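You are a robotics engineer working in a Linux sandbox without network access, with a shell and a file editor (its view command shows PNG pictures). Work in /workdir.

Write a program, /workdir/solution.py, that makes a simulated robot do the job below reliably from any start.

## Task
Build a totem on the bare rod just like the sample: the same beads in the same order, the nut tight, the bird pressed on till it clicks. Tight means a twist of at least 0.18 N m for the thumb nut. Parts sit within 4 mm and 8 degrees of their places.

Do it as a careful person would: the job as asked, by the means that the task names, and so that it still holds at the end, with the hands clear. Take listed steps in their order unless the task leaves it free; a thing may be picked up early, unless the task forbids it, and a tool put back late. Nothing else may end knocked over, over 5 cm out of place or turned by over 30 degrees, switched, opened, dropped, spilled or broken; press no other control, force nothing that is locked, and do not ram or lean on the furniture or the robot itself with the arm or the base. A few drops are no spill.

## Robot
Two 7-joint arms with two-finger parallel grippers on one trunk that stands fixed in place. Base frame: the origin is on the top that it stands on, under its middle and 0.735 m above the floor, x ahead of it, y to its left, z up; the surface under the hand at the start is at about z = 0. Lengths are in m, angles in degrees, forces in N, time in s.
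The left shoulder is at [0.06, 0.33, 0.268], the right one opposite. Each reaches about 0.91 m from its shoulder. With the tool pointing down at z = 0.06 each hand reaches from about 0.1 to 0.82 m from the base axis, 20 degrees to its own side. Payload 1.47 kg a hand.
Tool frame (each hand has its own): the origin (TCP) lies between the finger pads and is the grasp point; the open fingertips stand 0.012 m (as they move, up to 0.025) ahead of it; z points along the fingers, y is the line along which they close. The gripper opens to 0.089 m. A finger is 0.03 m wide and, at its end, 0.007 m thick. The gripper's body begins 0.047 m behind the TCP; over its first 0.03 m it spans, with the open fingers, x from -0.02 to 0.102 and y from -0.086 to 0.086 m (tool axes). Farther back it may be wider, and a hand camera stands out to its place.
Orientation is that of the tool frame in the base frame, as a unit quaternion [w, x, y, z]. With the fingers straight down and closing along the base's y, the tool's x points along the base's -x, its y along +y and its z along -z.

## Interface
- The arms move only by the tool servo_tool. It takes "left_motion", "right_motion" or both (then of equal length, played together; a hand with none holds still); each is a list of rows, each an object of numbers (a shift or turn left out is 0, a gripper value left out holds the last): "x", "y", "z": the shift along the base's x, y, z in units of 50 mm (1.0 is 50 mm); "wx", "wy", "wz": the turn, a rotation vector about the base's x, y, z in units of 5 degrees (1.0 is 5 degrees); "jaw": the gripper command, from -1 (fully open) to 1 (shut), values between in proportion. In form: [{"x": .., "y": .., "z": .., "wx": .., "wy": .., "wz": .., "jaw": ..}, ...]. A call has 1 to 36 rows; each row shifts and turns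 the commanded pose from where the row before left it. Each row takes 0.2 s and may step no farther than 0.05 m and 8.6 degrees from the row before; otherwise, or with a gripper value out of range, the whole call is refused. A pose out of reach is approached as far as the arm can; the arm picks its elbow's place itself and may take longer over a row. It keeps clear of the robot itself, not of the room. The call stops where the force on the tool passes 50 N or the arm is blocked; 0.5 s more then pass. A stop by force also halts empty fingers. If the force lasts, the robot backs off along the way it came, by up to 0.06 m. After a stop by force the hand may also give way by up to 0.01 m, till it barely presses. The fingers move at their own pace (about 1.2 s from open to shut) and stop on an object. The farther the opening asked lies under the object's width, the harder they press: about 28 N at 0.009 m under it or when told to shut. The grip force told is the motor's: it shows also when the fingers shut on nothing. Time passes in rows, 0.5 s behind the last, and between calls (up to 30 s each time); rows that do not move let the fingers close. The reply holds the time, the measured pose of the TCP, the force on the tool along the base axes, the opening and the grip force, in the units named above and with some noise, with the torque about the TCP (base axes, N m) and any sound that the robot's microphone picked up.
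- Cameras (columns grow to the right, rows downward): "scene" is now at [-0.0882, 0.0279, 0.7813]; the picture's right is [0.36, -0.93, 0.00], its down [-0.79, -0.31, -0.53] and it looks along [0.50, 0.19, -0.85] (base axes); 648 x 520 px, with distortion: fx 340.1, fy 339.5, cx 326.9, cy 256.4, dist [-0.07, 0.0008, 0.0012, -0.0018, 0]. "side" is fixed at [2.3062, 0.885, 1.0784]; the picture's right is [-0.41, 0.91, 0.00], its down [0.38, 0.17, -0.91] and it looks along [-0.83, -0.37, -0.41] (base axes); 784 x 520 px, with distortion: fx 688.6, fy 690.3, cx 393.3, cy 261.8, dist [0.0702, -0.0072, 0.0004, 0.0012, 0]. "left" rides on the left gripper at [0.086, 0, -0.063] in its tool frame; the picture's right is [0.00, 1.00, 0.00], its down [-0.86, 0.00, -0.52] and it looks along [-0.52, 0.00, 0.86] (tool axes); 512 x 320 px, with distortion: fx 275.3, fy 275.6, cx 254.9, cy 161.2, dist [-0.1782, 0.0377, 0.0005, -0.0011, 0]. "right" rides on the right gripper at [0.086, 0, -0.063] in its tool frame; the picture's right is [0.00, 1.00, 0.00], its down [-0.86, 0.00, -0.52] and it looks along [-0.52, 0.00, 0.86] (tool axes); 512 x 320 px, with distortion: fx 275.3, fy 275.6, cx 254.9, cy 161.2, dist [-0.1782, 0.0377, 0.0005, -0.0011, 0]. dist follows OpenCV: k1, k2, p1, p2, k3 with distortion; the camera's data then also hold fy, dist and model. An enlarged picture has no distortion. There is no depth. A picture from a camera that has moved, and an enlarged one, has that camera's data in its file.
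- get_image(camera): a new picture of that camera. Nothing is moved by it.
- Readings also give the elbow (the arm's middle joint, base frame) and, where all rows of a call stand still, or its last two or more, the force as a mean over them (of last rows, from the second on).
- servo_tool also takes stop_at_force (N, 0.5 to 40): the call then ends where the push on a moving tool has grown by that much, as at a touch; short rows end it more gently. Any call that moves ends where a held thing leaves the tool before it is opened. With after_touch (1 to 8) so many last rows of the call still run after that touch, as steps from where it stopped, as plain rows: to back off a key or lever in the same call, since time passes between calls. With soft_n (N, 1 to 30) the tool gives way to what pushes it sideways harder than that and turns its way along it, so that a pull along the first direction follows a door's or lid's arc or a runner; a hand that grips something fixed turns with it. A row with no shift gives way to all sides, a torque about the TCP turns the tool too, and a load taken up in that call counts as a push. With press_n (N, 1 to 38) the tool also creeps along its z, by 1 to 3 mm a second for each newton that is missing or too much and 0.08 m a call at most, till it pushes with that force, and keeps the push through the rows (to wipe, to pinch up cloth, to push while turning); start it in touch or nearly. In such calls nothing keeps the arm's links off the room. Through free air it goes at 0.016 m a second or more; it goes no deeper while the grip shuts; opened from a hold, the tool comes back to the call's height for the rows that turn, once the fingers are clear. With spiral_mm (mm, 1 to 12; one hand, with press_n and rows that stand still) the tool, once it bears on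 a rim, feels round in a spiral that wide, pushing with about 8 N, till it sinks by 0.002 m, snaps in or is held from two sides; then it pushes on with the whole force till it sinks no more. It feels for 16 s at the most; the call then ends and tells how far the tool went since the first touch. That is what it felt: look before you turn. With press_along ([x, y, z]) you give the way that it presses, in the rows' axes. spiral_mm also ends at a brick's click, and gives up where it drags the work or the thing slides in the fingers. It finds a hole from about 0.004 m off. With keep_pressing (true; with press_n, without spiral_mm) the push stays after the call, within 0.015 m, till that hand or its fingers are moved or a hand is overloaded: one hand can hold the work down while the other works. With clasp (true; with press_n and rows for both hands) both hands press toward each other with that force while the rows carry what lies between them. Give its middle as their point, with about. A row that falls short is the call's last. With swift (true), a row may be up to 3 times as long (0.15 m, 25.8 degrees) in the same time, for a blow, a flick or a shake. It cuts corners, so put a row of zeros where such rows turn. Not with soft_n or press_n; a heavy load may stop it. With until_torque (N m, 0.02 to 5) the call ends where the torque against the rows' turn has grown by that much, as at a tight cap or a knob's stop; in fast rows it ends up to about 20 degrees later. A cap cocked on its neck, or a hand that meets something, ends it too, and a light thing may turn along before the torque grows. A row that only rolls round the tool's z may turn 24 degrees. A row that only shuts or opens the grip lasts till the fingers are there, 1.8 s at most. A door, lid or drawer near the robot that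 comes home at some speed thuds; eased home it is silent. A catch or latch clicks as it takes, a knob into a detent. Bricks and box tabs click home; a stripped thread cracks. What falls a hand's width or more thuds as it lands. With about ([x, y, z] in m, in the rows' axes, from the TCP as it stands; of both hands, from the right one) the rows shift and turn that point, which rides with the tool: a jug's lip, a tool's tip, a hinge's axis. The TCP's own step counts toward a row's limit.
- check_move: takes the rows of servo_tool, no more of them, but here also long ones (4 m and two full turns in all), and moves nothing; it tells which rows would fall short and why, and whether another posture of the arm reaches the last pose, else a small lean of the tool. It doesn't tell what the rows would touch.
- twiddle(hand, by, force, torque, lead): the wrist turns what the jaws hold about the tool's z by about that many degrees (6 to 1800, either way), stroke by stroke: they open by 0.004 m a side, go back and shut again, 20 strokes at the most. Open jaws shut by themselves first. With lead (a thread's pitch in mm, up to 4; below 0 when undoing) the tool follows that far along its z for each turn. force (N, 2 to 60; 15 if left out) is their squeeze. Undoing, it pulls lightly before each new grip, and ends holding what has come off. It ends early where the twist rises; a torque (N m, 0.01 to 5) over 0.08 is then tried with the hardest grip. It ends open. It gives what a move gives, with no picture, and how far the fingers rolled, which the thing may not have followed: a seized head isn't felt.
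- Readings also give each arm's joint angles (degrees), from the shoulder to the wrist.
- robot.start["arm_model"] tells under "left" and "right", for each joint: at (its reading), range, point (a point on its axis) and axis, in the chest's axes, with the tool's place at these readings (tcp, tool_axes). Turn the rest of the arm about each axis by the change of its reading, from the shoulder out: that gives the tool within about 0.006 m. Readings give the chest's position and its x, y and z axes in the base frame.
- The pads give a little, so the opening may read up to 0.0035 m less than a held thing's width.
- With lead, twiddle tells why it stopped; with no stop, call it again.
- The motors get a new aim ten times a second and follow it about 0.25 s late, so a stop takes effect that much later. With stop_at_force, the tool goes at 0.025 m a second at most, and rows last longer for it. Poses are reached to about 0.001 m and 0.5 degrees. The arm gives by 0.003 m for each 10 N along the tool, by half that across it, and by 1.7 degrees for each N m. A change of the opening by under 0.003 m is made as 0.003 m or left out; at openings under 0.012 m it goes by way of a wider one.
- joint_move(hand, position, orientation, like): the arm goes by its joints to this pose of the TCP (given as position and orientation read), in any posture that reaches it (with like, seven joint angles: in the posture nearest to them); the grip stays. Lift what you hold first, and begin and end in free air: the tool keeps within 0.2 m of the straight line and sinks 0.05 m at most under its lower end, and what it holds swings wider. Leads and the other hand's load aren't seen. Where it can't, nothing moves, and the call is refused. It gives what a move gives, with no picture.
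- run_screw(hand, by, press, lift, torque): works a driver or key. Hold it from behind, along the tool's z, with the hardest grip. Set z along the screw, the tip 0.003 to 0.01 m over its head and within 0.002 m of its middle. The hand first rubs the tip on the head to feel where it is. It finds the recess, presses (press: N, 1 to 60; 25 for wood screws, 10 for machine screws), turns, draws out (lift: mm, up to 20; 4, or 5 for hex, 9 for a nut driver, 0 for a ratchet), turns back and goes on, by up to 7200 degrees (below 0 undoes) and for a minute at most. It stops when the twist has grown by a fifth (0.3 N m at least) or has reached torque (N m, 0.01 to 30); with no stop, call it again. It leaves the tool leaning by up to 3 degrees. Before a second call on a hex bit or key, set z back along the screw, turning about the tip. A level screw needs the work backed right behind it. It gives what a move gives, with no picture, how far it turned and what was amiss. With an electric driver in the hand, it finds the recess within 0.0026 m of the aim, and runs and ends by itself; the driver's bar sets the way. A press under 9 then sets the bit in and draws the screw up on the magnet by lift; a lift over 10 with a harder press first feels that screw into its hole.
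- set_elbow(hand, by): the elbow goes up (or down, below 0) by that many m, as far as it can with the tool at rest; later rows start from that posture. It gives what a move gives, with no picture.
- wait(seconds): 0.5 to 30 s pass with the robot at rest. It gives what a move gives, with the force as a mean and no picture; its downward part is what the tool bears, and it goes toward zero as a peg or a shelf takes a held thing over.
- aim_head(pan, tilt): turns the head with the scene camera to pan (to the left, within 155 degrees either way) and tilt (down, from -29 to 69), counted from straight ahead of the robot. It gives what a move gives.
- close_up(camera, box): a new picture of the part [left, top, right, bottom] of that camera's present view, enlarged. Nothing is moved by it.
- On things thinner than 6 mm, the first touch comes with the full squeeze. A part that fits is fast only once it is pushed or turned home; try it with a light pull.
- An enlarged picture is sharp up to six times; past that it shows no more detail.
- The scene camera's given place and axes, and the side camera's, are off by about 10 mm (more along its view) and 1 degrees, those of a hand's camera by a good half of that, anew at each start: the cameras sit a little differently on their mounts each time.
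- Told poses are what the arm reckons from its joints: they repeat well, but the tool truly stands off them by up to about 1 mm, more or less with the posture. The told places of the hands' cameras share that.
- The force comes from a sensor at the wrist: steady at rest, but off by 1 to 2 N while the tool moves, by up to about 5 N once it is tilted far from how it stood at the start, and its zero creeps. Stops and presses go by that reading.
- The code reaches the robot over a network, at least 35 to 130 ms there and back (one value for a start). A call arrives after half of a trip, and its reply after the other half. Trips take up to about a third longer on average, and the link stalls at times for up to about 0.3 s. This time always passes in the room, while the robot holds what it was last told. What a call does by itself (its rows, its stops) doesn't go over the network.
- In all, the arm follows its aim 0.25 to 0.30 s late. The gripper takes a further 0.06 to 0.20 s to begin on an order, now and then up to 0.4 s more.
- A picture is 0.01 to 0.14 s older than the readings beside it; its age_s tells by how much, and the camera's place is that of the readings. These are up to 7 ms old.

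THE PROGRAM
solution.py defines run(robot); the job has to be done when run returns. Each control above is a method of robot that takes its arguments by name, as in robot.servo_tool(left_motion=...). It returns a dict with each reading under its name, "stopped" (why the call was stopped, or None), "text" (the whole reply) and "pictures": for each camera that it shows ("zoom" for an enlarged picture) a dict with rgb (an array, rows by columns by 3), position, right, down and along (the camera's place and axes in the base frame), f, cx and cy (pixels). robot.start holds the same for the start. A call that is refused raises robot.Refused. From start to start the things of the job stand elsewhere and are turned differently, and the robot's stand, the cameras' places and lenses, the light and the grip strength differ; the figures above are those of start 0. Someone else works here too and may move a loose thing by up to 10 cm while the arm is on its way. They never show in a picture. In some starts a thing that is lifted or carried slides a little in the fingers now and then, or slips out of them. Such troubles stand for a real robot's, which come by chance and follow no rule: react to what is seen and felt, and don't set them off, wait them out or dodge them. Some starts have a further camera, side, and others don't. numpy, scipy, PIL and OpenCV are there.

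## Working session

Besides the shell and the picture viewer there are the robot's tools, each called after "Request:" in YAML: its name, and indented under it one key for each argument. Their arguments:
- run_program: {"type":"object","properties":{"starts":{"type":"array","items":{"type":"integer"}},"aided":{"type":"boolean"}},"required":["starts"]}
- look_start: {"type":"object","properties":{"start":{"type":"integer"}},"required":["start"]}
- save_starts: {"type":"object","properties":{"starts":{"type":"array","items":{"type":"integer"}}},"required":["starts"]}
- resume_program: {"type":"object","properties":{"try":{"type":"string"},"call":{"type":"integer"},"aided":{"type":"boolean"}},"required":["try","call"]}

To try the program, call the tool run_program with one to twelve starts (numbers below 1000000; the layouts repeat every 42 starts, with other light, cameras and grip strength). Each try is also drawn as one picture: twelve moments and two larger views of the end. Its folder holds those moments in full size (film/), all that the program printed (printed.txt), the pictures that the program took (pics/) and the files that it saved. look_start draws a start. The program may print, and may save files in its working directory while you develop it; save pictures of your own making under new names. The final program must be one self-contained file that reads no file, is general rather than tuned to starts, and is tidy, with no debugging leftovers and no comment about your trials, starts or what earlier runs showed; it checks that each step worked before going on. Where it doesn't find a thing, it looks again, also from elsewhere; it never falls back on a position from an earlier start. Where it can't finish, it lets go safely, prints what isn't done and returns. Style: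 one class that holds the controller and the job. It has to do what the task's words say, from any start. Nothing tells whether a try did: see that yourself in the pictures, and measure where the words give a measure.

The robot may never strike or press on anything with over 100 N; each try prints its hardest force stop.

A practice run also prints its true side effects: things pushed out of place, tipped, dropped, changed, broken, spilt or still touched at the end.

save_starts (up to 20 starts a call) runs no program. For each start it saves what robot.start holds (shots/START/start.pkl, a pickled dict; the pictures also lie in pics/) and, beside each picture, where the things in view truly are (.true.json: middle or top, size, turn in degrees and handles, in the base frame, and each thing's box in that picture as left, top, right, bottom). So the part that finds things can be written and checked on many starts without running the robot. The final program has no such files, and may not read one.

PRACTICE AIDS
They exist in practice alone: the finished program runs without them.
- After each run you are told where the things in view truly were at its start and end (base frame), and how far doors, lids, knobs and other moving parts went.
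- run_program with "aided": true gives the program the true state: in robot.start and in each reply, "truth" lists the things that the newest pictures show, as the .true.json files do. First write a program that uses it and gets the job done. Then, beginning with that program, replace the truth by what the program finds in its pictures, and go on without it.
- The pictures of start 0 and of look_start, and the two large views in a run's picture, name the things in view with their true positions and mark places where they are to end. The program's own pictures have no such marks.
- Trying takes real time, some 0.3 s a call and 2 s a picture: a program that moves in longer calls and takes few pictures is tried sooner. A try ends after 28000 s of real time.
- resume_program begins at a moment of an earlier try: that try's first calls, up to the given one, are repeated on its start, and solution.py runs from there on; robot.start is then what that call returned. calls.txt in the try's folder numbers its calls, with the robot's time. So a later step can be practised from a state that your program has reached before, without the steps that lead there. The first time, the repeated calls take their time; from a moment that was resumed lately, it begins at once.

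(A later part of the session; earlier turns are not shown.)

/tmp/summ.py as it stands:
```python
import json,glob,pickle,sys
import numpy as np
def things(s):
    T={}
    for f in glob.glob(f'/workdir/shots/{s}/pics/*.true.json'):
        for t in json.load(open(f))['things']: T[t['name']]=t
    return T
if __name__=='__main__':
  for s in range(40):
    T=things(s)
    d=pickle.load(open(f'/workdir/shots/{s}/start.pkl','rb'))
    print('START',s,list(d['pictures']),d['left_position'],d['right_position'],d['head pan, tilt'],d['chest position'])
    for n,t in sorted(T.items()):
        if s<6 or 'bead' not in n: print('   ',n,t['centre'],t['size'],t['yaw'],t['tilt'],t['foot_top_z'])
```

```bash
cd /workdir; sed -i "s/d\['head pan, tilt'\]/d.get('head pan, tilt')/; s/range(40)/list(range(45))+[84]/" /tmp/summ.py; python3 /tmp/summ.py
```

```text
START 0 ['scene', 'right', 'left', 'side'] [0.3326, 0.4179, 0.3586] [0.5498, -0.3303, 0.2164] [21.2, 57.9] [0.0, -0.0, 0.2679]
    ball bead [0.47, 0.013, 0.02] [0.048, 0.048, 0.04] 29.0 0 [0.0, 0.04]
    barrel bead [0.47, -0.06, 0.023] [0.038, 0.038, 0.046] 90.0 0 [0.0, 0.046]
    bell bead [0.552, 0.381, 0.017] [0.052, 0.052, 0.034] 34.0 0 [0.0, 0.034]
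    berry bead [0.381, 0.002, 0.014] [0.036, 0.036, 0.027] -138.0 0 [0.0, 0.027]
    bird finial [0.576, 0.155, 0.012] [0.062, 0.026, 0.048] 113.0 84 [-0.009, 0.033]
    cone bead [0.56, 0.04, 0.016] [0.048, 0.048, 0.031] 90.0 0 [0.0, 0.031]
    diamond bead [0.472, 0.111, 0.015] [0.052, 0.052, 0.03] -104.0 0 [0.0, 0.03]
    drum bead [0.248, -0.004, 0.015] [0.041, 0.041, 0.03] -17.0 0 [0.0, 0.03]
    melon bead [0.387, 0.281, 0.018] [0.047, 0.047, 0.036] 13.0 0 [0.0, 0.036]
    sample totem [0.105, 0.196, 0.163] [0.13, 0.13, 0.326] 91.0 0 [0.0, 0.326]
    saucer bead [0.477, 0.2, 0.009] [0.056, 0.056, 0.018] 7.0 0 [0.0, 0.018]
    thumb nut [0.226, 0.185, 0.007] [0.03, 0.03, 0.014] -20.0 0 [0.0, 0.014]
    totem stand [0.339, 0.158, 0.144] [0.13, 0.13, 0.288] -91.0 0 [0.0, 0.288]
START 1 ['scene', 'right', 'left', 'side'] [0.1858, 0.7102, 0.3398] [0.6652, -0.3297, 0.2154] None [0.0002, -0.0001, 0.2678]
    ball bead [0.47, 0.385, 0.02] [0.048, 0.048, 0.04] 126.0 0 [0.0, 0.04]
    bell bead [0.489, 0.577, 0.017] [0.052, 0.052, 0.034] 14.0 0 [0.0, 0.034]
    berry bead [0.252, 0.481, 0.014] [0.036, 0.036, 0.027] 25.0 0 [0.0, 0.027]
    bird finial [0.176, 0.477, 0.012] [0.062, 0.026, 0.048] 98.0 84 [-0.009, 0.033]
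    diamond bead [0.291, 0.175, 0.015] [0.052, 0.052, 0.03] 96.0 0 [0.0, 0.03]
    drum bead [0.186, 0.327, 0.015] [0.041, 0.041, 0.03] -78.0 0 [0.0, 0.03]
    melon bead [0.509, 0.498, 0.018] [0.047, 0.047, 0.036] -72.0 0 [0.0, 0.036]
    sample totem [0.048, 0.491, 0.163] [0.13, 0.13, 0.326] 125.0 0 [0.0, 0.326]
    saucer bead [0.377, 0.473, 0.009] [0.056, 0.056, 0.018] 20.0 0 [0.0, 0.018]
    thumb nut [0.444, 0.173, 0.007] [0.03, 0.03, 0.014] 83.0 0 [0.0, 0.014]
    totem stand [0.334, 0.337, 0.144] [0.13, 0.13, 0.288] 99.0 0 [0.0, 0.288]
START 2 ['scene', 'right', 'left', 'side'] [0.497, 0.4435, 0.3127] [0.5502, -0.3301, 0.3132] None [0.0001, 0.0, 0.2681]
    ball bead [0.431, -0.121, 0.02] [0.048, 0.048, 0.04] -68.0 0 [0.0, 0.04]
    bell bead [0.692, 0.187, 0.017] [0.052, 0.052, 0.034] 179.0 0 [0.0, 0.034]
    berry bead [0.613, 0.262, 0.014] [0.036, 0.036, 0.027] 119.0 0 [0.0, 0.027]
    bird finial [0.539, 0.409, 0.012] [0.062, 0.026, 0.048] -15.0 84 [-0.009, 0.033]
    cone bead [0.495, -0.014, 0.016] [0.048, 0.048, 0.031] 45.0 0 [0.0, 0.031]
    diamond bead [0.348, 0.202, 0.015] [0.052, 0.052, 0.03] -111.0 0 [0.0, 0.03]
    melon bead [0.797, 0.196, 0.018] [0.047, 0.047, 0.036] 53.0 0 [0.0, 0.036]
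    sample totem [0.333, 0.384, 0.163] [0.13, 0.13, 0.326] 67.0 0 [0.0, 0.326]
    saucer bead [0.602, 0.109, 0.009] [0.056, 0.056, 0.018] -16.0 0 [0.0, 0.018]
    thumb nut [0.442, 0.311, 0.007] [0.03, 0.03, 0.014] 21.0 0 [0.0, 0.014]
    totem stand [0.474, 0.163, 0.144] [0.13, 0.13, 0.288] 45.0 0 [0.0, 0.288]
START 3 ['scene', 'right', 'left', 'side'] [0.4225, 0.4076, 0.2657] [0.4619, -0.0294, 0.2605] None [-0.0001, 0.0002, 0.268]
    ball bead [0.414, -0.083, 0.02] [0.048, 0.048, 0.04] 111.0 0 [0.0, 0.04]
    barrel bead [0.361, -0.021, 0.023] [0.038, 0.038, 0.046] 45.0 0 [0.0, 0.046]
    bell bead [0.7, 0.195, 0.017] [0.052, 0.052, 0.034] -143.0 0 [0.0, 0.034]
    berry bead [0.602, 0.286, 0.014] [0.036, 0.036, 0.027] 48.0 0 [0.0, 0.027]
    bird finial [0.547, -0.064, 0.012] [0.062, 0.026, 0.048] -109.0 84 [-0.009, 0.033]
    cone bead [0.495, -0.014, 0.016] [0.048, 0.048, 0.031] 45.0 0 [0.0, 0.031]
    diamond bead [0.242, -0.004, 0.015] [0.052, 0.052, 0.03] 57.0 0 [0.0, 0.03]
    drum bead [0.334, 0.071, 0.015] [0.041, 0.041, 0.03] 87.0 0 [0.0, 0.03]
    melon bead [0.559, 0.071, 0.018] [0.047, 0.047, 0.036] -85.0 0 [0.0, 0.036]
    sample totem [0.344, 0.451, 0.163] [0.13, 0.13, 0.326] 58.0 0 [0.0, 0.326]
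    saucer bead [0.437, 0.051, 0.009] [0.056, 0.056, 0.018] 170.0 0 [0.0, 0.018]
    thumb nut [0.319, 0.224, 0.007] [0.03, 0.03, 0.014] 173.0 0 [0.0, 0.014]
    totem stand [0.499, 0.217, 0.144] [0.13, 0.13, 0.288] -162.0 0 [0.0, 0.288]
START 4 ['scene', 'right', 'left', 'side'] [0.462, 0.3674, 0.2952] [0.4925, -0.0647, 0.358] None [0.0001, -0.0002, 0.2679]
    ball bead [0.292, 0.089, 0.02] [0.048, 0.048, 0.04] 14.0 0 [0.0, 0.04]
    barrel bead [0.325, -0.057, 0.023] [0.038, 0.038, 0.046] 45.0 0 [0.0, 0.046]
    bell bead [0.695, 0.176, 0.017] [0.052, 0.052, 0.034] -94.0 0 [0.0, 0.034]
    berry bead [0.555, 0.221, 0.014] [0.036, 0.036, 0.027] 64.0 0 [0.0, 0.027]
    bird finial [0.147, 0.005, 0.012] [0.062, 0.026, 0.048] 52.0 84 [-0.009, 0.033]
    cone bead [0.46, -0.05, 0.016] [0.048, 0.048, 0.031] 45.0 0 [0.0, 0.031]
    diamond bead [0.631, 0.254, 0.015] [0.052, 0.052, 0.03] -96.0 0 [0.0, 0.03]
    drum bead [0.192, 0.074, 0.015] [0.041, 0.041, 0.03] 38.0 0 [0.0, 0.03]
    melon bead [0.642, 0.08, 0.018] [0.047, 0.047, 0.036] 35.0 0 [0.0, 0.036]
    sample totem [0.348, 0.42, 0.163] [0.13, 0.13, 0.326] 80.0 0 [0.0, 0.326]
    saucer bead [0.504, 0.334, 0.009] [0.056, 0.056, 0.018] 120.0 0 [0.0, 0.018]
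    thumb nut [0.364, -0.017, 0.007] [0.03, 0.03, 0.014] 16.0 0 [0.0, 0.014]
    totem stand [0.407, 0.183, 0.144] [0.13, 0.13, 0.288] 17.0 0 [0.0, 0.288]
START 5 ['scene', 'right', 'left', 'side'] [0.4273, 0.3402, 0.2591] [0.388, -0.0532, 0.3057] [0.6, 56.0] [-0.0002, 0.0001, 0.2681]
    ball bead [0.664, 0.057, 0.02] [0.048, 0.048, 0.04] -71.0 0 [0.0, 0.04]
    barrel bead [0.361, -0.021, 0.023] [0.038, 0.038, 0.046] 45.0 0 [0.0, 0.046]
    bell bead [0.629, 0.205, 0.017] [0.052, 0.052, 0.034] -11.0 0 [0.0, 0.034]
    berry bead [0.427, 0.317, 0.014] [0.036, 0.036, 0.027] 78.0 0 [0.0, 0.027]
    bird finial [0.766, 0.176, 0.012] [0.062, 0.026, 0.048] -79.0 84 [-0.009, 0.033]
    cone bead [0.495, -0.014, 0.016] [0.048, 0.048, 0.031] 45.0 0 [0.0, 0.031]
    diamond bead [0.209, 0.042, 0.015] [0.052, 0.052, 0.03] 52.0 0 [0.0, 0.03]
    drum bead [0.388, -0.089, 0.015] [0.041, 0.041, 0.03] -112.0 0 [0.0, 0.03]
    melon bead [0.563, 0.06, 0.018] [0.047, 0.047, 0.036] -45.0 0 [0.0, 0.036]
    sample totem [0.37, 0.445, 0.163] [0.13, 0.13, 0.326] 33.0 0 [0.0, 0.326]
    saucer bead [0.308, 0.221, 0.009] [0.056, 0.056, 0.018] 130.0 0 [0.0, 0.018]
    thumb nut [0.387, -0.196, 0.007] [0.03, 0.03, 0.014] -30.0 0 [0.0, 0.014]
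    totem stand [0.462, 0.167, 0.144] [0.13, 0.13, 0.288] 48.0 0 [0.0, 0.288]
START 6 ['scene', 'right', 'left', 'side'] [0.3715, 0.3839, 0.3033] [0.4629, 0.0047, 0.3402] [17.2, 52.6] [-0.0, -0.0, 0.2681]
    bird finial [0.537, 0.153, 0.012] [0.062, 0.026, 0.048] 137.0 84 [-0.009, 0.033]
    sample totem [0.401, 0.495, 0.163] [0.13, 0.13, 0.326] 29.0 0 [0.0, 0.326]
    thumb nut [0.357, 0.067, 0.007] [0.03, 0.03, 0.014] -23.0 0 [0.0, 0.014]
    totem stand [0.476, 0.302, 0.144] [0.13, 0.13, 0.288] 152.0 0 [0.0, 0.288]
START 7 ['scene', 'right', 'left', 'side'] [0.3602, 0.5299, 0.3186] [0.4618, 0.0204, 0.302] [22.8, 44.2] [0.0001, 0.0001, 0.268]
    bird finial [0.34, 0.603, 0.012] [0.062, 0.026, 0.048] -172.0 84 [-0.009, 0.033]
    sample totem [0.174, 0.551, 0.163] [0.13, 0.13, 0.326] 77.0 0 [0.0, 0.326]
    thumb nut [0.607, 0.368, 0.007] [0.03, 0.03, 0.014] 72.0 0 [0.0, 0.014]
    totem stand [0.271, 0.357, 0.144] [0.13, 0.13, 0.288] -9.0 0 [0.0, 0.288]
START 8 ['scene', 'right', 'left', 'side'] [0.4546, 0.3655, 0.2791] [0.4624, 0.0217, 0.2999] [2.9, 50.5] [0.0001, 0.0, 0.268]
    bird finial [0.691, 0.115, 0.012] [0.062, 0.026, 0.048] -155.0 84 [-0.009, 0.033]
    sample totem [0.406, 0.44, 0.163] [0.13, 0.13, 0.326] 38.0 0 [0.0, 0.326]
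    thumb nut [0.653, 0.216, 0.007] [0.03, 0.03, 0.014] 160.0 0 [0.0, 0.014]
    totem stand [0.513, 0.181, 0.144] [0.13, 0.13, 0.288] -148.0 0 [0.0, 0.288]
START 9 ['scene', 'right', 'left', 'side'] [0.4057, 0.4252, 0.2652] [0.3901, -0.0331, 0.3372] [31.5, 50.6] [-0.0, -0.0, 0.2679]
    bird finial [0.629, 0.287, 0.012] [0.062, 0.026, 0.048] 54.0 84 [-0.009, 0.033]
    sample totem [0.317, 0.439, 0.163] [0.13, 0.13, 0.326] 23.0 0 [0.0, 0.326]
    thumb nut [0.633, 0.193, 0.007] [0.03, 0.03, 0.014] -59.0 0 [0.0, 0.014]
    totem stand [0.485, 0.151, 0.144] [0.13, 0.13, 0.288] 39.0 0 [0.0, 0.288]
START 10 ['scene', 'right', 'left', 'side'] [0.3788, 0.5169, 0.2924] [0.3881, 0.0579, 0.2995] None [0.0, -0.0, 0.268]
    bird finial [0.35, 0.25, 0.012] [0.062, 0.026, 0.048] -137.0 84 [-0.009, 0.033]
    sample totem [0.401, 0.419, 0.163] [0.13, 0.13, 0.326] 66.0 0 [0.0, 0.326]
    totem stand [0.46, 0.172, 0.144] [0.13, 0.13, 0.288] 46.0 0 [0.0, 0.288]
START 11 ['scene', 'right', 'left', 'side'] [0.3383, 0.3154, 0.3526] [0.4625, 0.0067, 0.2725] [12.0, 54.0] [0.0001, -0.0001, 0.268]
    bird finial [0.457, -0.086, 0.012] [0.062, 0.026, 0.048] -138.0 84 [-0.009, 0.033]
    sample totem [0.415, 0.409, 0.163] [0.13, 0.13, 0.326] 28.0 0 [0.0, 0.326]
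    thumb nut [0.311, 0.24, 0.007] [0.03, 0.03, 0.014] 17.0 0 [0.0, 0.014]
    totem stand [0.423, 0.144, 0.144] [0.13, 0.13, 0.288] -60.0 0 [0.0, 0.288]
START 12 ['scene', 'right', 'left', 'side'] [0.4497, 0.4898, 0.329] [0.4621, 0.0165, 0.3625] None [-0.0001, -0.0, 0.268]
    bird finial [0.487, -0.112, 0.012] [0.062, 0.026, 0.048] -67.0 84 [-0.009, 0.033]
    sample totem [0.32, 0.411, 0.163] [0.13, 0.13, 0.326] 74.0 0 [0.0, 0.326]
    thumb nut [0.388, 0.281, 0.007] [0.03, 0.03, 0.014] 144.0 0 [0.0, 0.014]
    totem stand [0.462, 0.175, 0.144] [0.13, 0.13, 0.288] -139.0 0 [0.0, 0.288]
START 13 ['scene', 'right', 'left', 'side'] [0.385, 0.5125, 0.3087] [0.3905, 0.0296, 0.3061] None [0.0002, -0.0001, 0.268]
    bird finial [0.583, 0.106, 0.012] [0.062, 0.026, 0.048] 15.0 84 [-0.009, 0.033]
    sample totem [0.163, 0.51, 0.163] [0.13, 0.13, 0.326] 125.0 0 [0.0, 0.326]
    thumb nut [0.353, 0.265, 0.007] [0.03, 0.03, 0.014] -129.0 0 [0.0, 0.014]
    totem stand [0.471, 0.387, 0.144] [0.13, 0.13, 0.288] 115.0 0 [0.0, 0.288]
START 14 ['scene', 'right', 'left', 'side'] [0.3334, 0.4224, 0.3484] [0.3902, 0.0321, 0.2847] None [-0.0001, 0.0002, 0.2681]
    bird finial [0.504, 0.385, 0.012] [0.062, 0.026, 0.048] 1.0 84 [-0.009, 0.033]
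    sample totem [0.207, 0.437, 0.163] [0.13, 0.13, 0.326] 101.0 0 [0.0, 0.326]
    thumb nut [0.42, 0.389, 0.007] [0.03, 0.03, 0.014] -52.0 0 [0.0, 0.014]
    totem stand [0.427, 0.195, 0.144] [0.13, 0.13, 0.288] 11.0 0 [0.0, 0.288]
START 15 ['scene', 'right', 'left', 'side'] [0.4052, 0.3665, 0.3526] [0.4626, 0.0087, 0.361] None [0.0, -0.0001, 0.2682]
    bird finial [0.768, 0.135, 0.013] [0.062, 0.026, 0.048] -147.0 79 [-0.011, 0.036]
    sample totem [0.323, 0.418, 0.163] [0.13, 0.13, 0.326] 77.0 0 [0.0, 0.326]
    thumb nut [0.408, 0.136, 0.007] [0.03, 0.03, 0.014] 0.0 0 [0.0, 0.014]
    totem stand [0.445, 0.262, 0.144] [0.13, 0.13, 0.288] 138.0 0 [0.0, 0.288]
START 16 ['scene', 'right', 'left', 'side'] [0.3984, 0.2353, 0.3069] [0.3891, -0.0441, 0.3378] [9.4, 54.1] [0.0001, -0.0001, 0.268]
    bird finial [0.304, 0.107, 0.012] [0.062, 0.026, 0.048] 74.0 84 [-0.009, 0.033]
    sample totem [0.391, 0.404, 0.163] [0.13, 0.13, 0.326] 40.0 0 [0.0, 0.326]
    thumb nut [0.432, -0.16, 0.007] [0.03, 0.03, 0.014] -46.0 0 [0.0, 0.014]
    totem stand [0.497, 0.157, 0.144] [0.13, 0.13, 0.288] 47.0 0 [0.0, 0.288]
START 17 ['scene', 'right', 'left', 'side'] [0.665, 0.3301, 0.2164] [0.3894, -0.039, 0.3316] None [-0.0, -0.0001, 0.268]
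    bird finial [0.562, 0.169, 0.012] [0.062, 0.026, 0.048] -30.0 84 [-0.009, 0.033]
    sample totem [0.162, 0.187, 0.163] [0.13, 0.13, 0.326] 111.0 0 [0.0, 0.326]
    thumb nut [0.456, 0.246, 0.007] [0.03, 0.03, 0.014] 4.0 0 [0.0, 0.014]
    totem stand [0.339, 0.075, 0.144] [0.13, 0.13, 0.288] -94.0 0 [0.0, 0.288]
START 18 ['scene', 'right', 'left', 'side'] [0.3579, 0.2934, 0.365] [0.3756, -0.1107, 0.3418] [-2.3, 56.0] [-0.0, 0.0001, 0.2681]
    bird finial [0.268, 0.147, 0.012] [0.062, 0.026, 0.048] -54.0 84 [-0.009, 0.033]
    sample totem [0.403, 0.355, 0.163] [0.13, 0.13, 0.326] 16.0 0 [0.0, 0.326]
    thumb nut [0.53, -0.056, 0.007] [0.03, 0.03, 0.014] 16.0 0 [0.0, 0.014]
    totem stand [0.388, 0.073, 0.144] [0.13, 0.13, 0.288] 46.0 0 [0.0, 0.288]
START 19 ['scene', 'right', 'left', 'side'] [0.4157, 0.38, 0.3189] [0.4621, -0.0257, 0.3067] None [-0.0001, -0.0, 0.2679]
    bird finial [0.618, 0.008, 0.012] [0.062, 0.026, 0.048] -137.0 84 [-0.009, 0.033]
    sample totem [0.322, 0.394, 0.163] [0.13, 0.13, 0.326] 83.0 0 [0.0, 0.326]
    thumb nut [0.389, -0.109, 0.007] [0.03, 0.03, 0.014] -53.0 0 [0.0, 0.014]
    totem stand [0.443, 0.192, 0.144] [0.13, 0.13, 0.288] -128.0 0 [0.0, 0.288]
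START 20 ['scene', 'right', 'left', 'side'] [0.4706, 0.4404, 0.3232] [0.4621, -0.0214, 0.3374] None [-0.0001, -0.0002, 0.2679]
    bird finial [0.596, 0.039, 0.012] [0.062, 0.026, 0.048] 59.0 84 [-0.009, 0.033]
    sample totem [0.378, 0.444, 0.163] [0.13, 0.13, 0.326] 82.0 0 [0.0, 0.326]
    thumb nut [0.333, 0.164, 0.007] [0.03, 0.03, 0.014] 66.0 0 [0.0, 0.014]
    totem stand [0.539, 0.195, 0.144] [0.13, 0.13, 0.288] 111.0 0 [0.0, 0.288]
START 21 ['scene', 'right', 'left', 'side'] [0.3844, 0.4559, 0.3385] [0.3856, 0.0658, 0.2935] [24.9, 52.3] [0.0002, -0.0001, 0.268]
    bird finial [0.356, 0.593, 0.012] [0.062, 0.026, 0.048] 21.0 84 [-0.009, 0.033]
    sample totem [0.21, 0.481, 0.163] [0.13, 0.13, 0.326] 54.0 0 [0.0, 0.326]
    thumb nut [0.366, 0.452, 0.007] [0.03, 0.03, 0.014] -4.0 0 [0.0, 0.014]
    totem stand [0.398, 0.331, 0.144] [0.13, 0.13, 0.288] -100.0 0 [0.0, 0.288]
START 22 ['scene', 'right', 'left', 'side'] [0.3564, 0.2961, 0.3209] [0.3905, -0.0277, 0.3087] None [0.0001, 0.0, 0.268]
    bird finial [0.611, 0.292, 0.012] [0.062, 0.026, 0.048] -123.0 84 [-0.009, 0.033]
    sample totem [0.38, 0.455, 0.163] [0.13, 0.13, 0.326] 85.0 0 [0.0, 0.326]
    thumb nut [0.287, -0.051, 0.007] [0.03, 0.03, 0.014] -167.0 0 [0.0, 0.014]
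    totem stand [0.377, 0.19, 0.144] [0.13, 0.13, 0.288] 46.0 0 [0.0, 0.288]
START 23 ['scene', 'right', 'left', 'side'] [0.4318, 0.4729, 0.261] [0.4622, 0.0255, 0.3242] None [-0.0001, 0.0, 0.2679]
    bird finial [0.521, 0.434, 0.012] [0.062, 0.026, 0.048] 150.0 84 [-0.009, 0.033]
    sample totem [0.195, 0.463, 0.163] [0.13, 0.13, 0.326] 108.0 0 [0.0, 0.326]
    thumb nut [0.43, 0.007, 0.007] [0.03, 0.03, 0.014] -43.0 0 [0.0, 0.014]
    totem stand [0.235, 0.27, 0.144] [0.13, 0.13, 0.288] 41.0 0 [0.0, 0.288]
START 24 ['scene', 'right', 'left', 'side'] [0.2561, 0.2963, 0.3218] [0.5363, -0.032, 0.2781] None [-0.0001, -0.0001, 0.2679]
    bird finial [0.595, -0.037, 0.012] [0.062, 0.026, 0.048] 101.0 84 [-0.009, 0.033]
    sample totem [0.1, 0.171, 0.163] [0.13, 0.13, 0.326] 114.0 0 [0.0, 0.326]
    thumb nut [0.534, 0.181, 0.007] [0.03, 0.03, 0.014] 156.0 0 [0.0, 0.014]
    totem stand [0.308, 0.144, 0.144] [0.13, 0.13, 0.288] -111.0 0 [0.0, 0.288]
START 25 ['scene', 'right', 'left', 'side'] [0.4075, 0.4946, 0.3141] [0.3877, 0.0561, 0.2993] None [-0.0, 0.0002, 0.268]
    bird finial [0.583, 0.198, 0.013] [0.062, 0.026, 0.048] -58.0 84 [-0.009, 0.034]
    sample totem [0.335, 0.404, 0.163] [0.13, 0.13, 0.326] 42.0 0 [0.0, 0.326]
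    thumb nut [0.497, 0.271, 0.007] [0.03, 0.03, 0.014] 117.0 0 [0.0, 0.014]
    totem stand [0.375, 0.188, 0.144] [0.13, 0.13, 0.288] -106.0 0 [0.0, 0.288]
START 26 ['scene', 'right', 'left', 'side'] [0.3717, 0.4271, 0.3046] [0.4619, -0.0277, 0.3611] None [0.0, -0.0001, 0.2678]
    bird finial [0.376, -0.115, 0.012] [0.062, 0.026, 0.048] 43.0 84 [-0.009, 0.033]
    sample totem [0.407, 0.425, 0.163] [0.13, 0.13, 0.326] 58.0 0 [0.0, 0.326]
    thumb nut [0.719, 0.213, 0.007] [0.03, 0.03, 0.014] -68.0 0 [0.0, 0.014]
    totem stand [0.423, 0.132, 0.144] [0.13, 0.13, 0.288] 40.0 0 [0.0, 0.288]
START 27 ['scene', 'right', 'left', 'side'] [0.4372, 0.4537, 0.353] [0.4621, 0.0189, 0.3452] [7.7, 55.9] [0.0, -0.0, 0.268]
    bird finial [0.353, 0.084, 0.012] [0.062, 0.026, 0.048] 137.0 84 [-0.009, 0.033]
    sample totem [0.353, 0.39, 0.163] [0.13, 0.13, 0.326] 8.0 0 [0.0, 0.326]
    thumb nut [0.595, 0.201, 0.007] [0.03, 0.03, 0.014] 130.0 0 [0.0, 0.014]
    totem stand [0.459, 0.158, 0.144] [0.13, 0.13, 0.288] 147.0 0 [0.0, 0.288]
START 28 ['scene', 'right', 'left', 'side'] [0.4101, 0.36, 0.2707] [0.4626, -0.0164, 0.3573] None [0.0001, -0.0001, 0.268]
    bird finial [0.583, 0.212, 0.012] [0.062, 0.026, 0.048] -33.0 84 [-0.009, 0.033]
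    sample totem [0.342, 0.409, 0.163] [0.13, 0.13, 0.326] 69.0 0 [0.0, 0.326]
    thumb nut [0.632, 0.053, 0.007] [0.03, 0.03, 0.014] 138.0 0 [0.0, 0.014]
    totem stand [0.47, 0.272, 0.144] [0.13, 0.13, 0.288] 50.0 0 [0.0, 0.288]
START 29 ['scene', 'right', 'left', 'side'] [0.4182, 0.2735, 0.3606] [0.3891, -0.0451, 0.2972] None [0.0002, 0.0001, 0.268]
    bird finial [0.533, 0.285, 0.012] [0.062, 0.026, 0.048] -41.0 84 [-0.009, 0.033]
    sample totem [0.126, 0.167, 0.163] [0.13, 0.13, 0.326] 117.0 0 [0.0, 0.326]
    thumb nut [0.285, -0.143, 0.007] [0.03, 0.03, 0.014] 109.0 0 [0.0, 0.014]
    totem stand [0.421, 0.144, 0.144] [0.13, 0.13, 0.288] 99.0 0 [0.0, 0.288]
START 30 ['scene', 'right', 'left', 'side'] [0.3784, 0.2665, 0.3147] [0.4599, -0.0519, 0.3416] None [-0.0001, 0.0, 0.268]
    bird finial [0.434, 0.027, 0.012] [0.062, 0.026, 0.048] -58.0 84 [-0.009, 0.033]
    sample totem [0.344, 0.432, 0.163] [0.13, 0.13, 0.326] 62.0 0 [0.0, 0.326]
    thumb nut [0.625, 0.074, 0.007] [0.03, 0.03, 0.014] 14.0 0 [0.0, 0.014]
    totem stand [0.477, 0.156, 0.144] [0.13, 0.13, 0.288] 42.0 0 [0.0, 0.288]
START 31 ['scene', 'right', 'left', 'side'] [0.3451, 0.4138, 0.3585] [0.4621, -0.0127, 0.3534] None [-0.0001, 0.0, 0.268]
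    bird finial [0.63, 0.045, 0.012] [0.062, 0.026, 0.048] 116.0 84 [-0.009, 0.033]
    sample totem [0.345, 0.452, 0.163] [0.13, 0.13, 0.326] 53.0 0 [0.0, 0.326]
    thumb nut [0.299, -0.03, 0.007] [0.03, 0.03, 0.014] -83.0 0 [0.0, 0.014]
    totem stand [0.468, 0.266, 0.144] [0.13, 0.13, 0.288] 37.0 0 [0.0, 0.288]
START 32 ['scene', 'right', 'left', 'side'] [0.364, 0.4513, 0.3142] [0.4339, -0.3301, 0.3142] [31.5, 59.3] [0.0001, 0.0001, 0.268]
    bird finial [0.46, 0.462, 0.012] [0.062, 0.026, 0.048] 45.0 84 [-0.009, 0.033]
    sample totem [0.051, 0.483, 0.163] [0.13, 0.13, 0.326] 98.0 0 [0.0, 0.326]
    thumb nut [0.535, 0.625, 0.007] [0.03, 0.03, 0.014] -50.0 0 [0.0, 0.014]
    totem stand [0.205, 0.251, 0.144] [0.13, 0.13, 0.288] -6.0 0 [0.0, 0.288]
START 33 ['scene', 'right', 'left', 'side'] [0.3254, 0.3298, 0.3651] [0.4624, 0.0027, 0.2987] [6.2, 53.3] [-0.0002, 0.0002, 0.268]
    bird finial [0.592, 0.247, 0.012] [0.062, 0.026, 0.048] 15.0 84 [-0.009, 0.033]
    sample totem [0.18, 0.188, 0.163] [0.13, 0.13, 0.326] 116.0 0 [0.0, 0.326]
    thumb nut [0.305, 0.158, 0.007] [0.03, 0.03, 0.014] -86.0 0 [0.0, 0.014]
    totem stand [0.411, 0.187, 0.144] [0.13, 0.13, 0.288] -81.0 0 [0.0, 0.288]
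START 34 ['scene', 'right', 'left', 'side'] [0.4692, 0.3635, 0.3099] [0.4554, -0.0833, 0.2702] None [-0.0001, -0.0, 0.268]
    bird finial [0.601, 0.01, 0.012] [0.062, 0.026, 0.048] -123.0 84 [-0.009, 0.033]
    sample totem [0.296, 0.402, 0.163] [0.13, 0.13, 0.326] 33.0 0 [0.0, 0.326]
    thumb nut [0.479, -0.096, 0.007] [0.03, 0.03, 0.014] 7.0 0 [0.0, 0.014]
    totem stand [0.416, 0.178, 0.144] [0.13, 0.13, 0.288] -144.0 0 [0.0, 0.288]
START 35 ['scene', 'right', 'left', 'side'] [0.4507, 0.4552, 0.2649] [0.4625, 0.0214, 0.2768] [15.0, 55.6] [0.0001, 0.0001, 0.268]
    bird finial [0.585, 0.063, 0.012] [0.062, 0.026, 0.048] 133.0 84 [-0.009, 0.033]
    sample totem [0.312, 0.4, 0.163] [0.13, 0.13, 0.326] 18.0 0 [0.0, 0.326]
    thumb nut [0.784, 0.192, 0.007] [0.03, 0.03, 0.014] -129.0 0 [0.0, 0.014]
    totem stand [0.41, 0.226, 0.144] [0.13, 0.13, 0.288] 144.0 0 [0.0, 0.288]
START 36 ['scene', 'right', 'left', 'side'] [0.3845, 0.2572, 0.3192] [0.3806, -0.0917, 0.3477] None [0.0001, -0.0001, 0.2679]
    bird finial [0.302, -0.133, 0.012] [0.062, 0.026, 0.048] 23.0 84 [-0.009, 0.033]
    sample totem [0.362, 0.389, 0.163] [0.13, 0.13, 0.326] 62.0 0 [0.0, 0.326]
    thumb nut [0.411, 0.026, 0.007] [0.03, 0.03, 0.014] -103.0 0 [0.0, 0.014]
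    totem stand [0.496, 0.134, 0.144] [0.13, 0.13, 0.288] -139.0 0 [0.0, 0.288]
START 37 ['scene', 'right', 'left', 'side'] [0.332, 0.3215, 0.3623] [0.5326, -0.0076, 0.2969] [24.2, 60.3] [-0.0, 0.0001, 0.2681]
    bird finial [0.425, 0.286, 0.012] [0.062, 0.026, 0.048] -26.0 84 [-0.009, 0.033]
    sample totem [0.308, 0.403, 0.163] [0.13, 0.13, 0.326] 21.0 0 [0.0, 0.326]
    thumb nut [0.746, 0.236, 0.007] [0.03, 0.03, 0.014] 45.0 0 [0.0, 0.014]
    totem stand [0.453, 0.116, 0.144] [0.13, 0.13, 0.288] 122.0 0 [0.0, 0.288]
START 38 ['scene', 'right', 'left', 'side'] [0.3679, 0.1331, 0.3344] [0.3647, -0.1429, 0.3553] None [0.0, -0.0001, 0.2678]
    bird finial [0.489, 0.286, 0.012] [0.062, 0.026, 0.048] -13.0 84 [-0.009, 0.033]
    sample totem [0.385, 0.414, 0.163] [0.13, 0.13, 0.326] 44.0 0 [0.0, 0.326]
    thumb nut [0.45, -0.152, 0.007] [0.03, 0.03, 0.014] -147.0 0 [0.0, 0.014]
    totem stand [0.387, 0.067, 0.144] [0.13, 0.13, 0.288] 53.0 0 [0.0, 0.288]
START 39 ['scene', 'right', 'left', 'side'] [0.4758, 0.4293, 0.2612] [0.5748, -0.0926, 0.275] None [-0.0001, -0.0002, 0.268]
    bird finial [0.568, -0.056, 0.012] [0.062, 0.026, 0.048] -162.0 83 [-0.009, 0.033]
    sample totem [0.433, 0.353, 0.163] [0.13, 0.13, 0.326] 49.0 0 [0.0, 0.326]
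    thumb nut [0.244, -0.009, 0.007] [0.03, 0.03, 0.014] -103.0 0 [0.0, 0.014]
    totem stand [0.368, 0.102, 0.144] [0.13, 0.13, 0.288] -46.0 0 [0.0, 0.288]
START 40 ['scene', 'right', 'left', 'side'] [0.4624, 0.4447, 0.3283] [0.4627, -0.0175, 0.2661] [8.7, 50.4] [0.0, -0.0001, 0.268]
    bird finial [0.622, 0.083, 0.012] [0.062, 0.026, 0.048] -67.0 84 [-0.009, 0.033]
    sample totem [0.397, 0.442, 0.163] [0.13, 0.13, 0.326] 15.0 0 [0.0, 0.326]
    thumb nut [0.357, 0.273, 0.007] [0.03, 0.03, 0.014] 47.0 0 [0.0, 0.014]
    totem stand [0.504, 0.158, 0.144] [0.13, 0.13, 0.288] 40.0 0 [0.0, 0.288]
START 41 ['scene', 'right', 'left', 'side'] [0.4927, 0.4221, 0.2981] [0.4897, -0.0027, 0.3285] [23.8, 57.9] [-0.0, -0.0, 0.2679]
    bird finial [0.567, 0.078, 0.012] [0.062, 0.026, 0.048] -102.0 84 [-0.009, 0.033]
    sample totem [0.309, 0.407, 0.163] [0.13, 0.13, 0.326] 33.0 0 [0.0, 0.326]
    thumb nut [0.696, 0.14, 0.007] [0.03, 0.03, 0.014] -166.0 0 [0.0, 0.014]
    totem stand [0.474, 0.163, 0.144] [0.13, 0.13, 0.288] 45.0 0 [0.0, 0.288]
START 42 ['scene', 'right', 'left', 'side'] [0.3573, 0.3383, 0.3654] [0.5496, -0.3301, 0.2164] None [-0.0, -0.0001, 0.2681]
    bird finial [0.576, 0.155, 0.012] [0.062, 0.026, 0.048] 113.0 84 [-0.009, 0.033]
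    sample totem [0.105, 0.196, 0.163] [0.13, 0.13, 0.326] 91.0 0 [0.0, 0.326]
    thumb nut [0.226, 0.185, 0.007] [0.03, 0.03, 0.014] -20.0 0 [0.0, 0.014]
    totem stand [0.339, 0.158, 0.144] [0.13, 0.13, 0.288] -91.0 0 [0.0, 0.288]
START 43 ['scene', 'right', 'left', 'side'] [0.1865, 0.7101, 0.3019] [0.5495, -0.3305, 0.302] None [0.0001, 0.0, 0.268]
    bird finial [0.176, 0.477, 0.012] [0.062, 0.026, 0.048] 98.0 84 [-0.009, 0.033]
    sample totem [0.048, 0.491, 0.163] [0.13, 0.13, 0.326] 125.0 0 [0.0, 0.326]
    thumb nut [0.444, 0.173, 0.007] [0.03, 0.03, 0.014] 83.0 0 [0.0, 0.014]
    totem stand [0.334, 0.338, 0.144] [0.13, 0.13, 0.288] 99.0 0 [0.0, 0.288]
START 44 ['scene', 'right', 'left', 'side'] [0.387, 0.3681, 0.28] [0.5493, -0.3302, 0.2795] None [0.0001, 0.0, 0.268]
    bird finial [0.539, 0.409, 0.012] [0.062, 0.026, 0.048] -15.0 84 [-0.009, 0.033]
    sample totem [0.333, 0.384, 0.163] [0.13, 0.13, 0.326] 67.0 0 [0.0, 0.326]
    thumb nut [0.442, 0.311, 0.007] [0.03, 0.03, 0.014] 21.0 0 [0.0, 0.014]
    totem stand [0.474, 0.163, 0.144] [0.13, 0.13, 0.288] 45.0 0 [0.0, 0.288]
START 84 ['scene', 'right', 'left', 'side'] [0.3299, 0.372, 0.3646] [0.5499, -0.33, 0.2162] None [0.0, -0.0001, 0.268]
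    bird finial [0.576, 0.155, 0.012] [0.062, 0.026, 0.048] 113.0 84 [-0.009, 0.033]
    sample totem [0.105, 0.196, 0.163] [0.13, 0.13, 0.326] 91.0 0 [0.0, 0.326]
    thumb nut [0.226, 0.185, 0.007] [0.03, 0.03, 0.014] -20.0 0 [0.0, 0.014]
    totem stand [0.339, 0.158, 0.144] [0.13, 0.13, 0.288] -91.0 0 [0.0, 0.288]
```

```bash
cd /workdir; mkdir -p dev; cp /tmp/summ.py dev/summ.py; python3 - <<'E'
import pickle,numpy as np,cv2
for nm,ss in (('a',range(0,6)),('b',range(6,12))):
    ims=[]
    for s in ss:
        d=pickle.load(open(f'shots/{s}/start.pkl','rb'))
        im=d['pictures']['scene']['rgb'].copy()
        cv2.putText(im,str(s),(5,25),0,1,(255,0,0),2)
        ims.append(im)
    M=np.vstack([np.hstack(ims[:3]),np.hstack(ims[3:])])
    cv2.imwrite(f'/tmp/m_{nm}.png',M[:,:,::-1])
E
```

```text
(no output)
```

View /tmp/m_a.png

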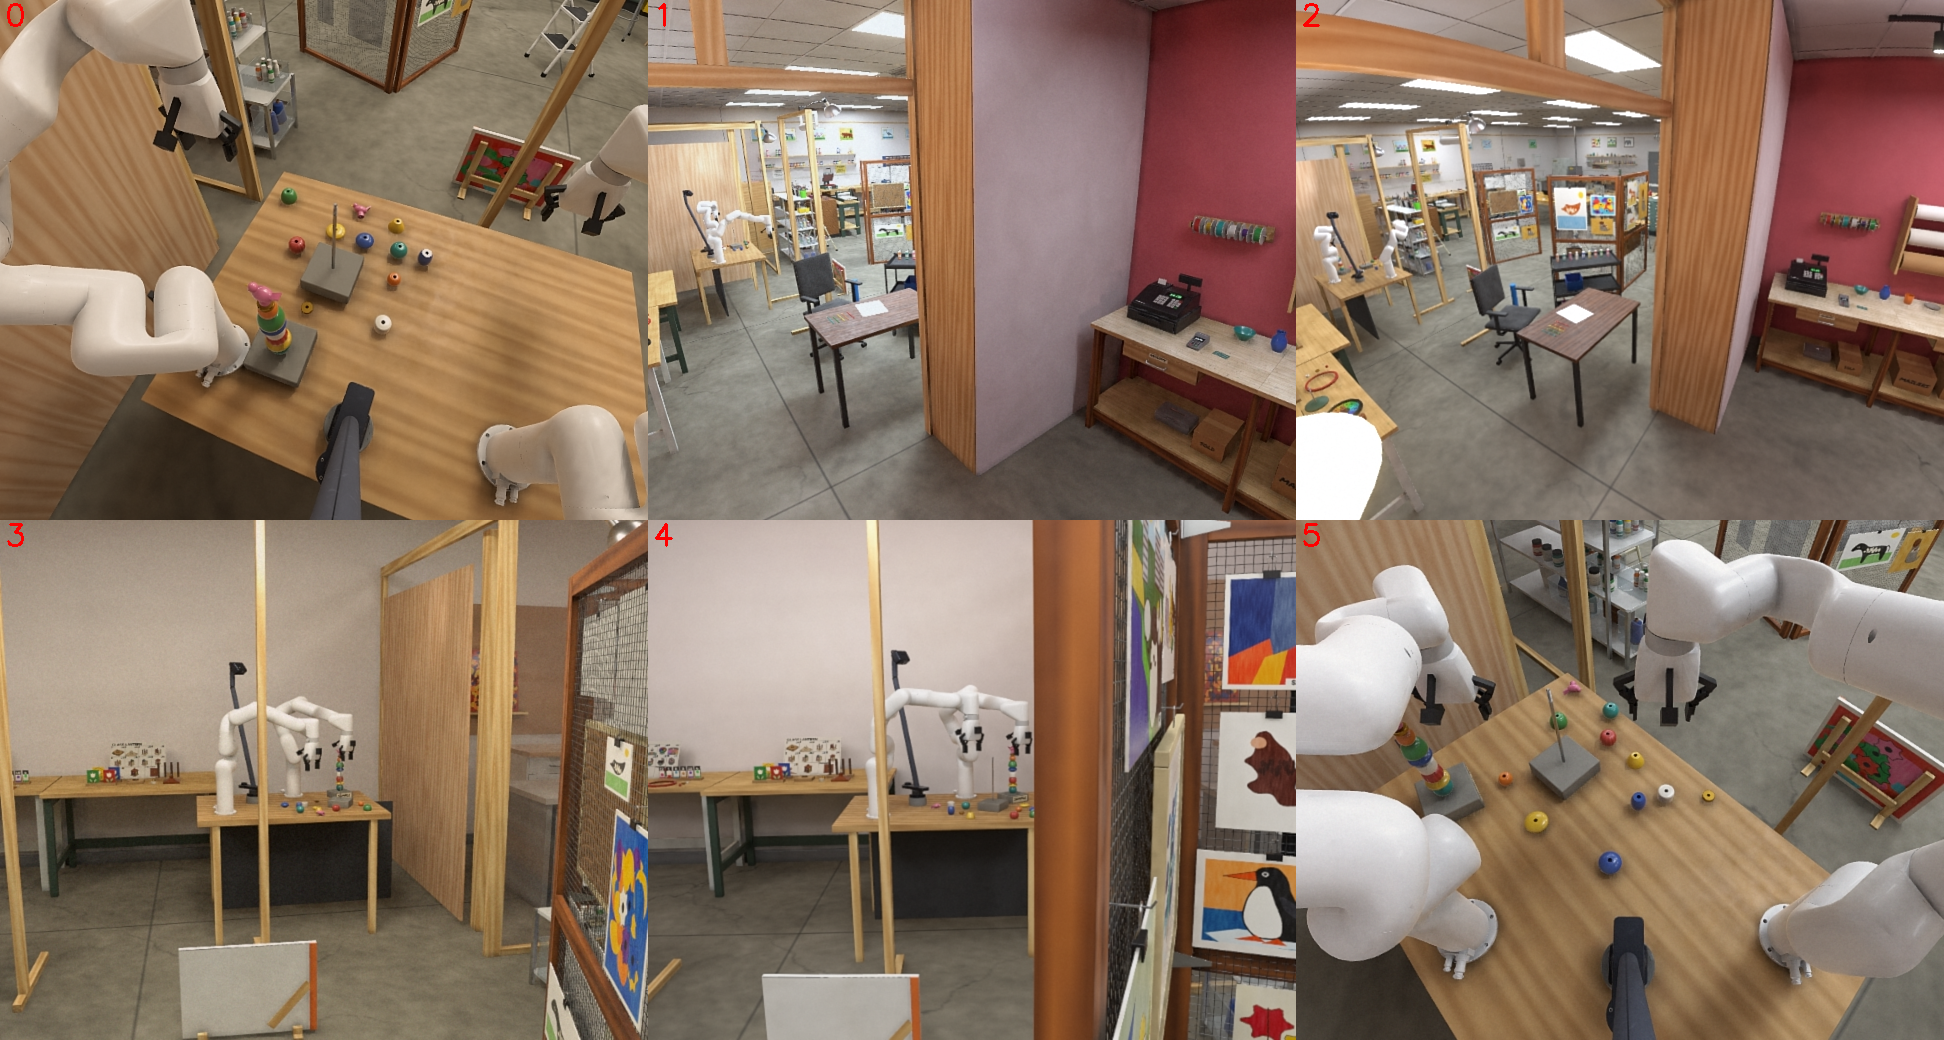

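View /tmp/m_b.png

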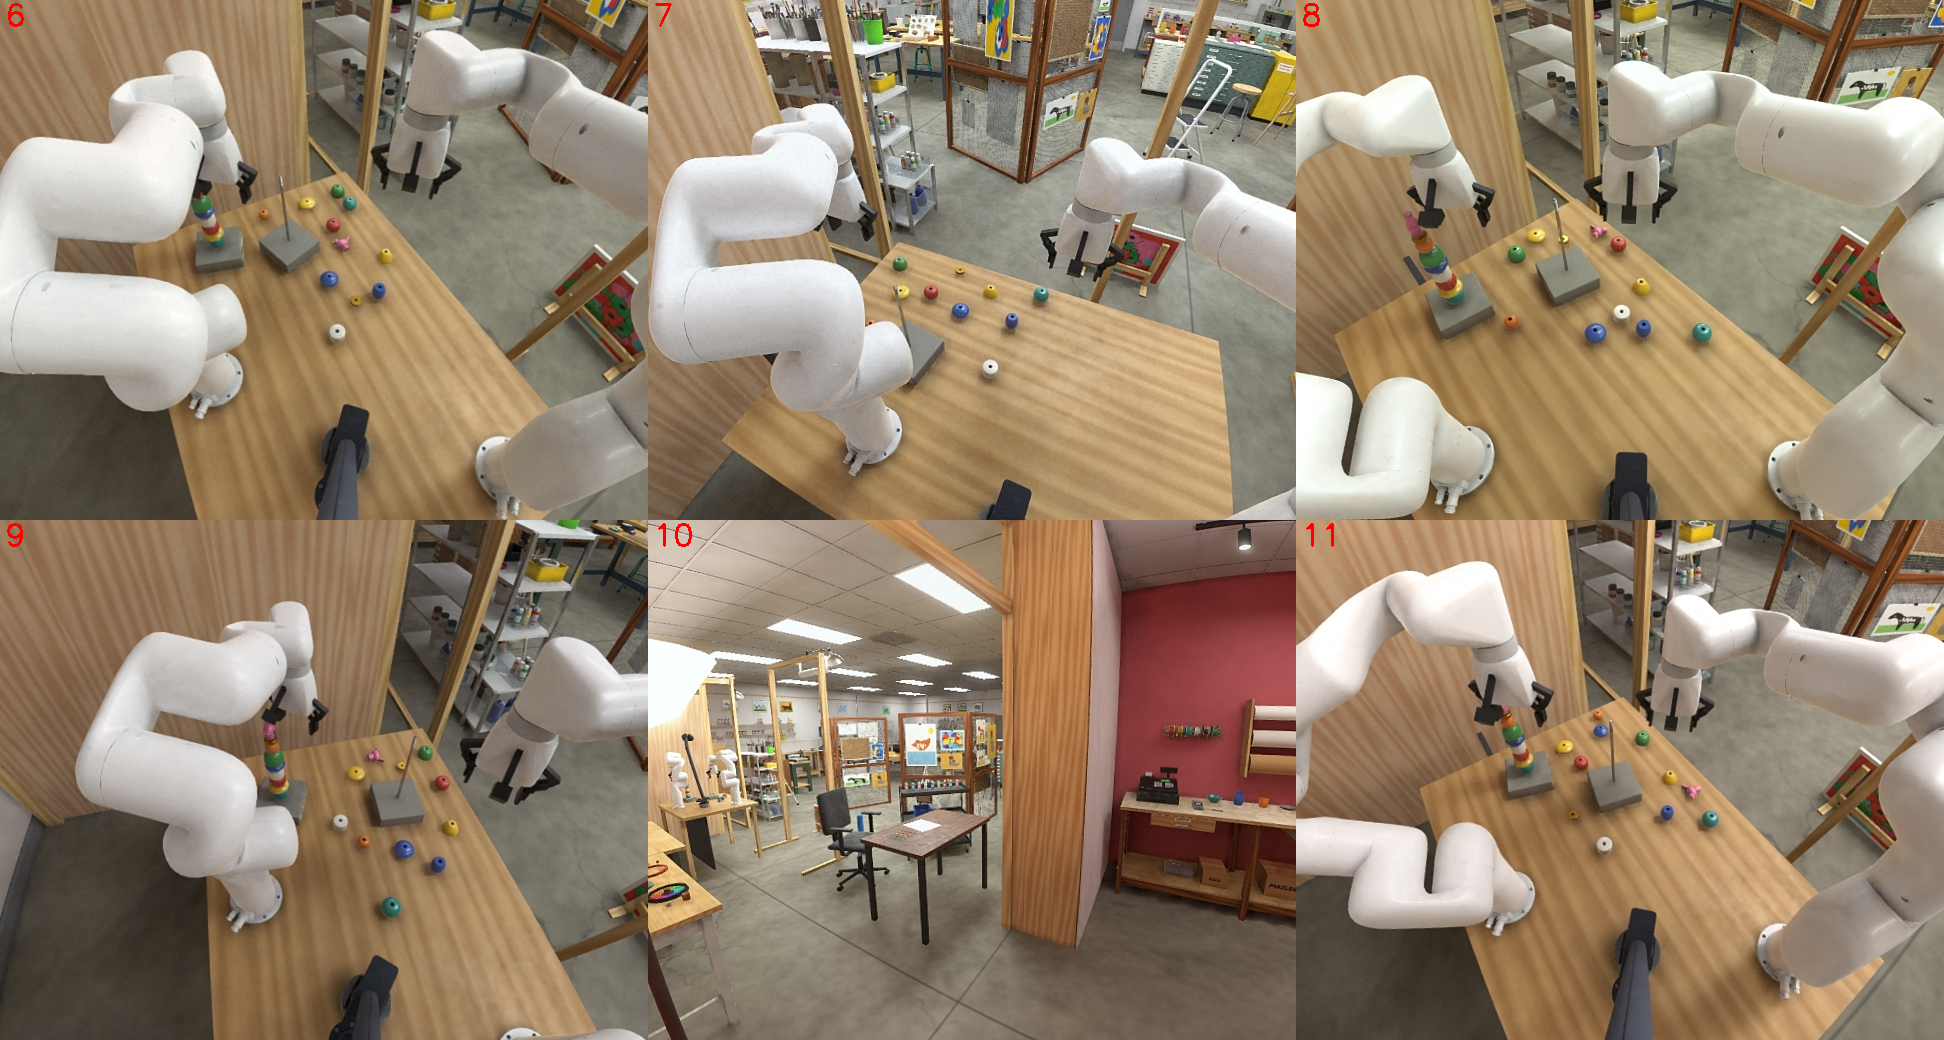

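```bash
cd /workdir; python3 - <<'E'
import pickle,numpy as np,cv2,json,glob
tiles=[]
for s in range(42):
    d=pickle.load(open(f'shots/{s}/start.pkl','rb'))
    best=None
    for c in ('scene','side'):
        try: T=json.load(open(f'shots/{s}/pics/000_{c}.true.json'))['things']
        except: continue
        for t in T:
            if t['name']=='sample totem':
                b=t['box']; h=b[3]-b[1]
                if best is None or h>best[0]: best=(h,c,b)
    if best is None:
        tiles.append(np.zeros((300,140,3),np.uint8)); continue
    h,c,b=best
    im=d['pictures'][c]['rgb']
    cx,cy=(b[0]+b[2])/2,(b[1]+b[3])/2
    k=300/(h*1.1)
    M=np.array([[k,0,70-k*cx],[0,k,150-k*cy]])
    t=cv2.warpAffine(im,M,(140,300),flags=cv2.INTER_CUBIC)
    cv2.putText(t,str(s),(2,20),0,.7,(255,0,0),2)
    tiles.append(t)
M=np.vstack([np.hstack(tiles[i*14:(i+1)*14]) for i in range(3)])
cv2.imwrite('/tmp/m.png',M[:,:,::-1])
E
```

```text
Traceback (most recent call last):
  File "<stdin>", line 11, in <module>
KeyError: 'box'
```

View /tmp/m.png

```text
The path /tmp/m.png does not exist. Please provide a valid path.
```

```bash
cd /workdir; python3 - <<'E'
import pickle,numpy as np,cv2,json,glob
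tiles=[]
for s in range(42):
    d=pickle.load(open(f'shots/{s}/start.pkl','rb'))
    best=None
    for c in ('scene','side'):
        try: T=json.load(open(f'shots/{s}/pics/000_{c}.true.json'))['things']
        except: continue
        for t in T:
            if t['name']=='sample totem' and 'box' in t:
                b=t['box']; h=b[3]-b[1]
                if best is None or h>best[0]: best=(h,c,b)
    if best is None:
        tiles.append(np.zeros((300,140,3),np.uint8)); continue
    h,c,b=best
    im=d['pictures'][c]['rgb']
    cx,cy=(b[0]+b[2])/2,(b[1]+b[3])/2
    k=300/(h*1.1)
    M=np.array([[k,0,70-k*cx],[0,k,150-k*cy]])
    t=cv2.warpAffine(im,M,(140,300),flags=cv2.INTER_CUBIC)
    cv2.putText(t,str(s),(2,20),0,.7,(255,0,0),2)
    tiles.append(t)
M=np.vstack([np.hstack(tiles[i*14:(i+1)*14]) for i in range(3)])
cv2.imwrite('/tmp/m.png',M[:,:,::-1])
E
```

```text
(no output)
```

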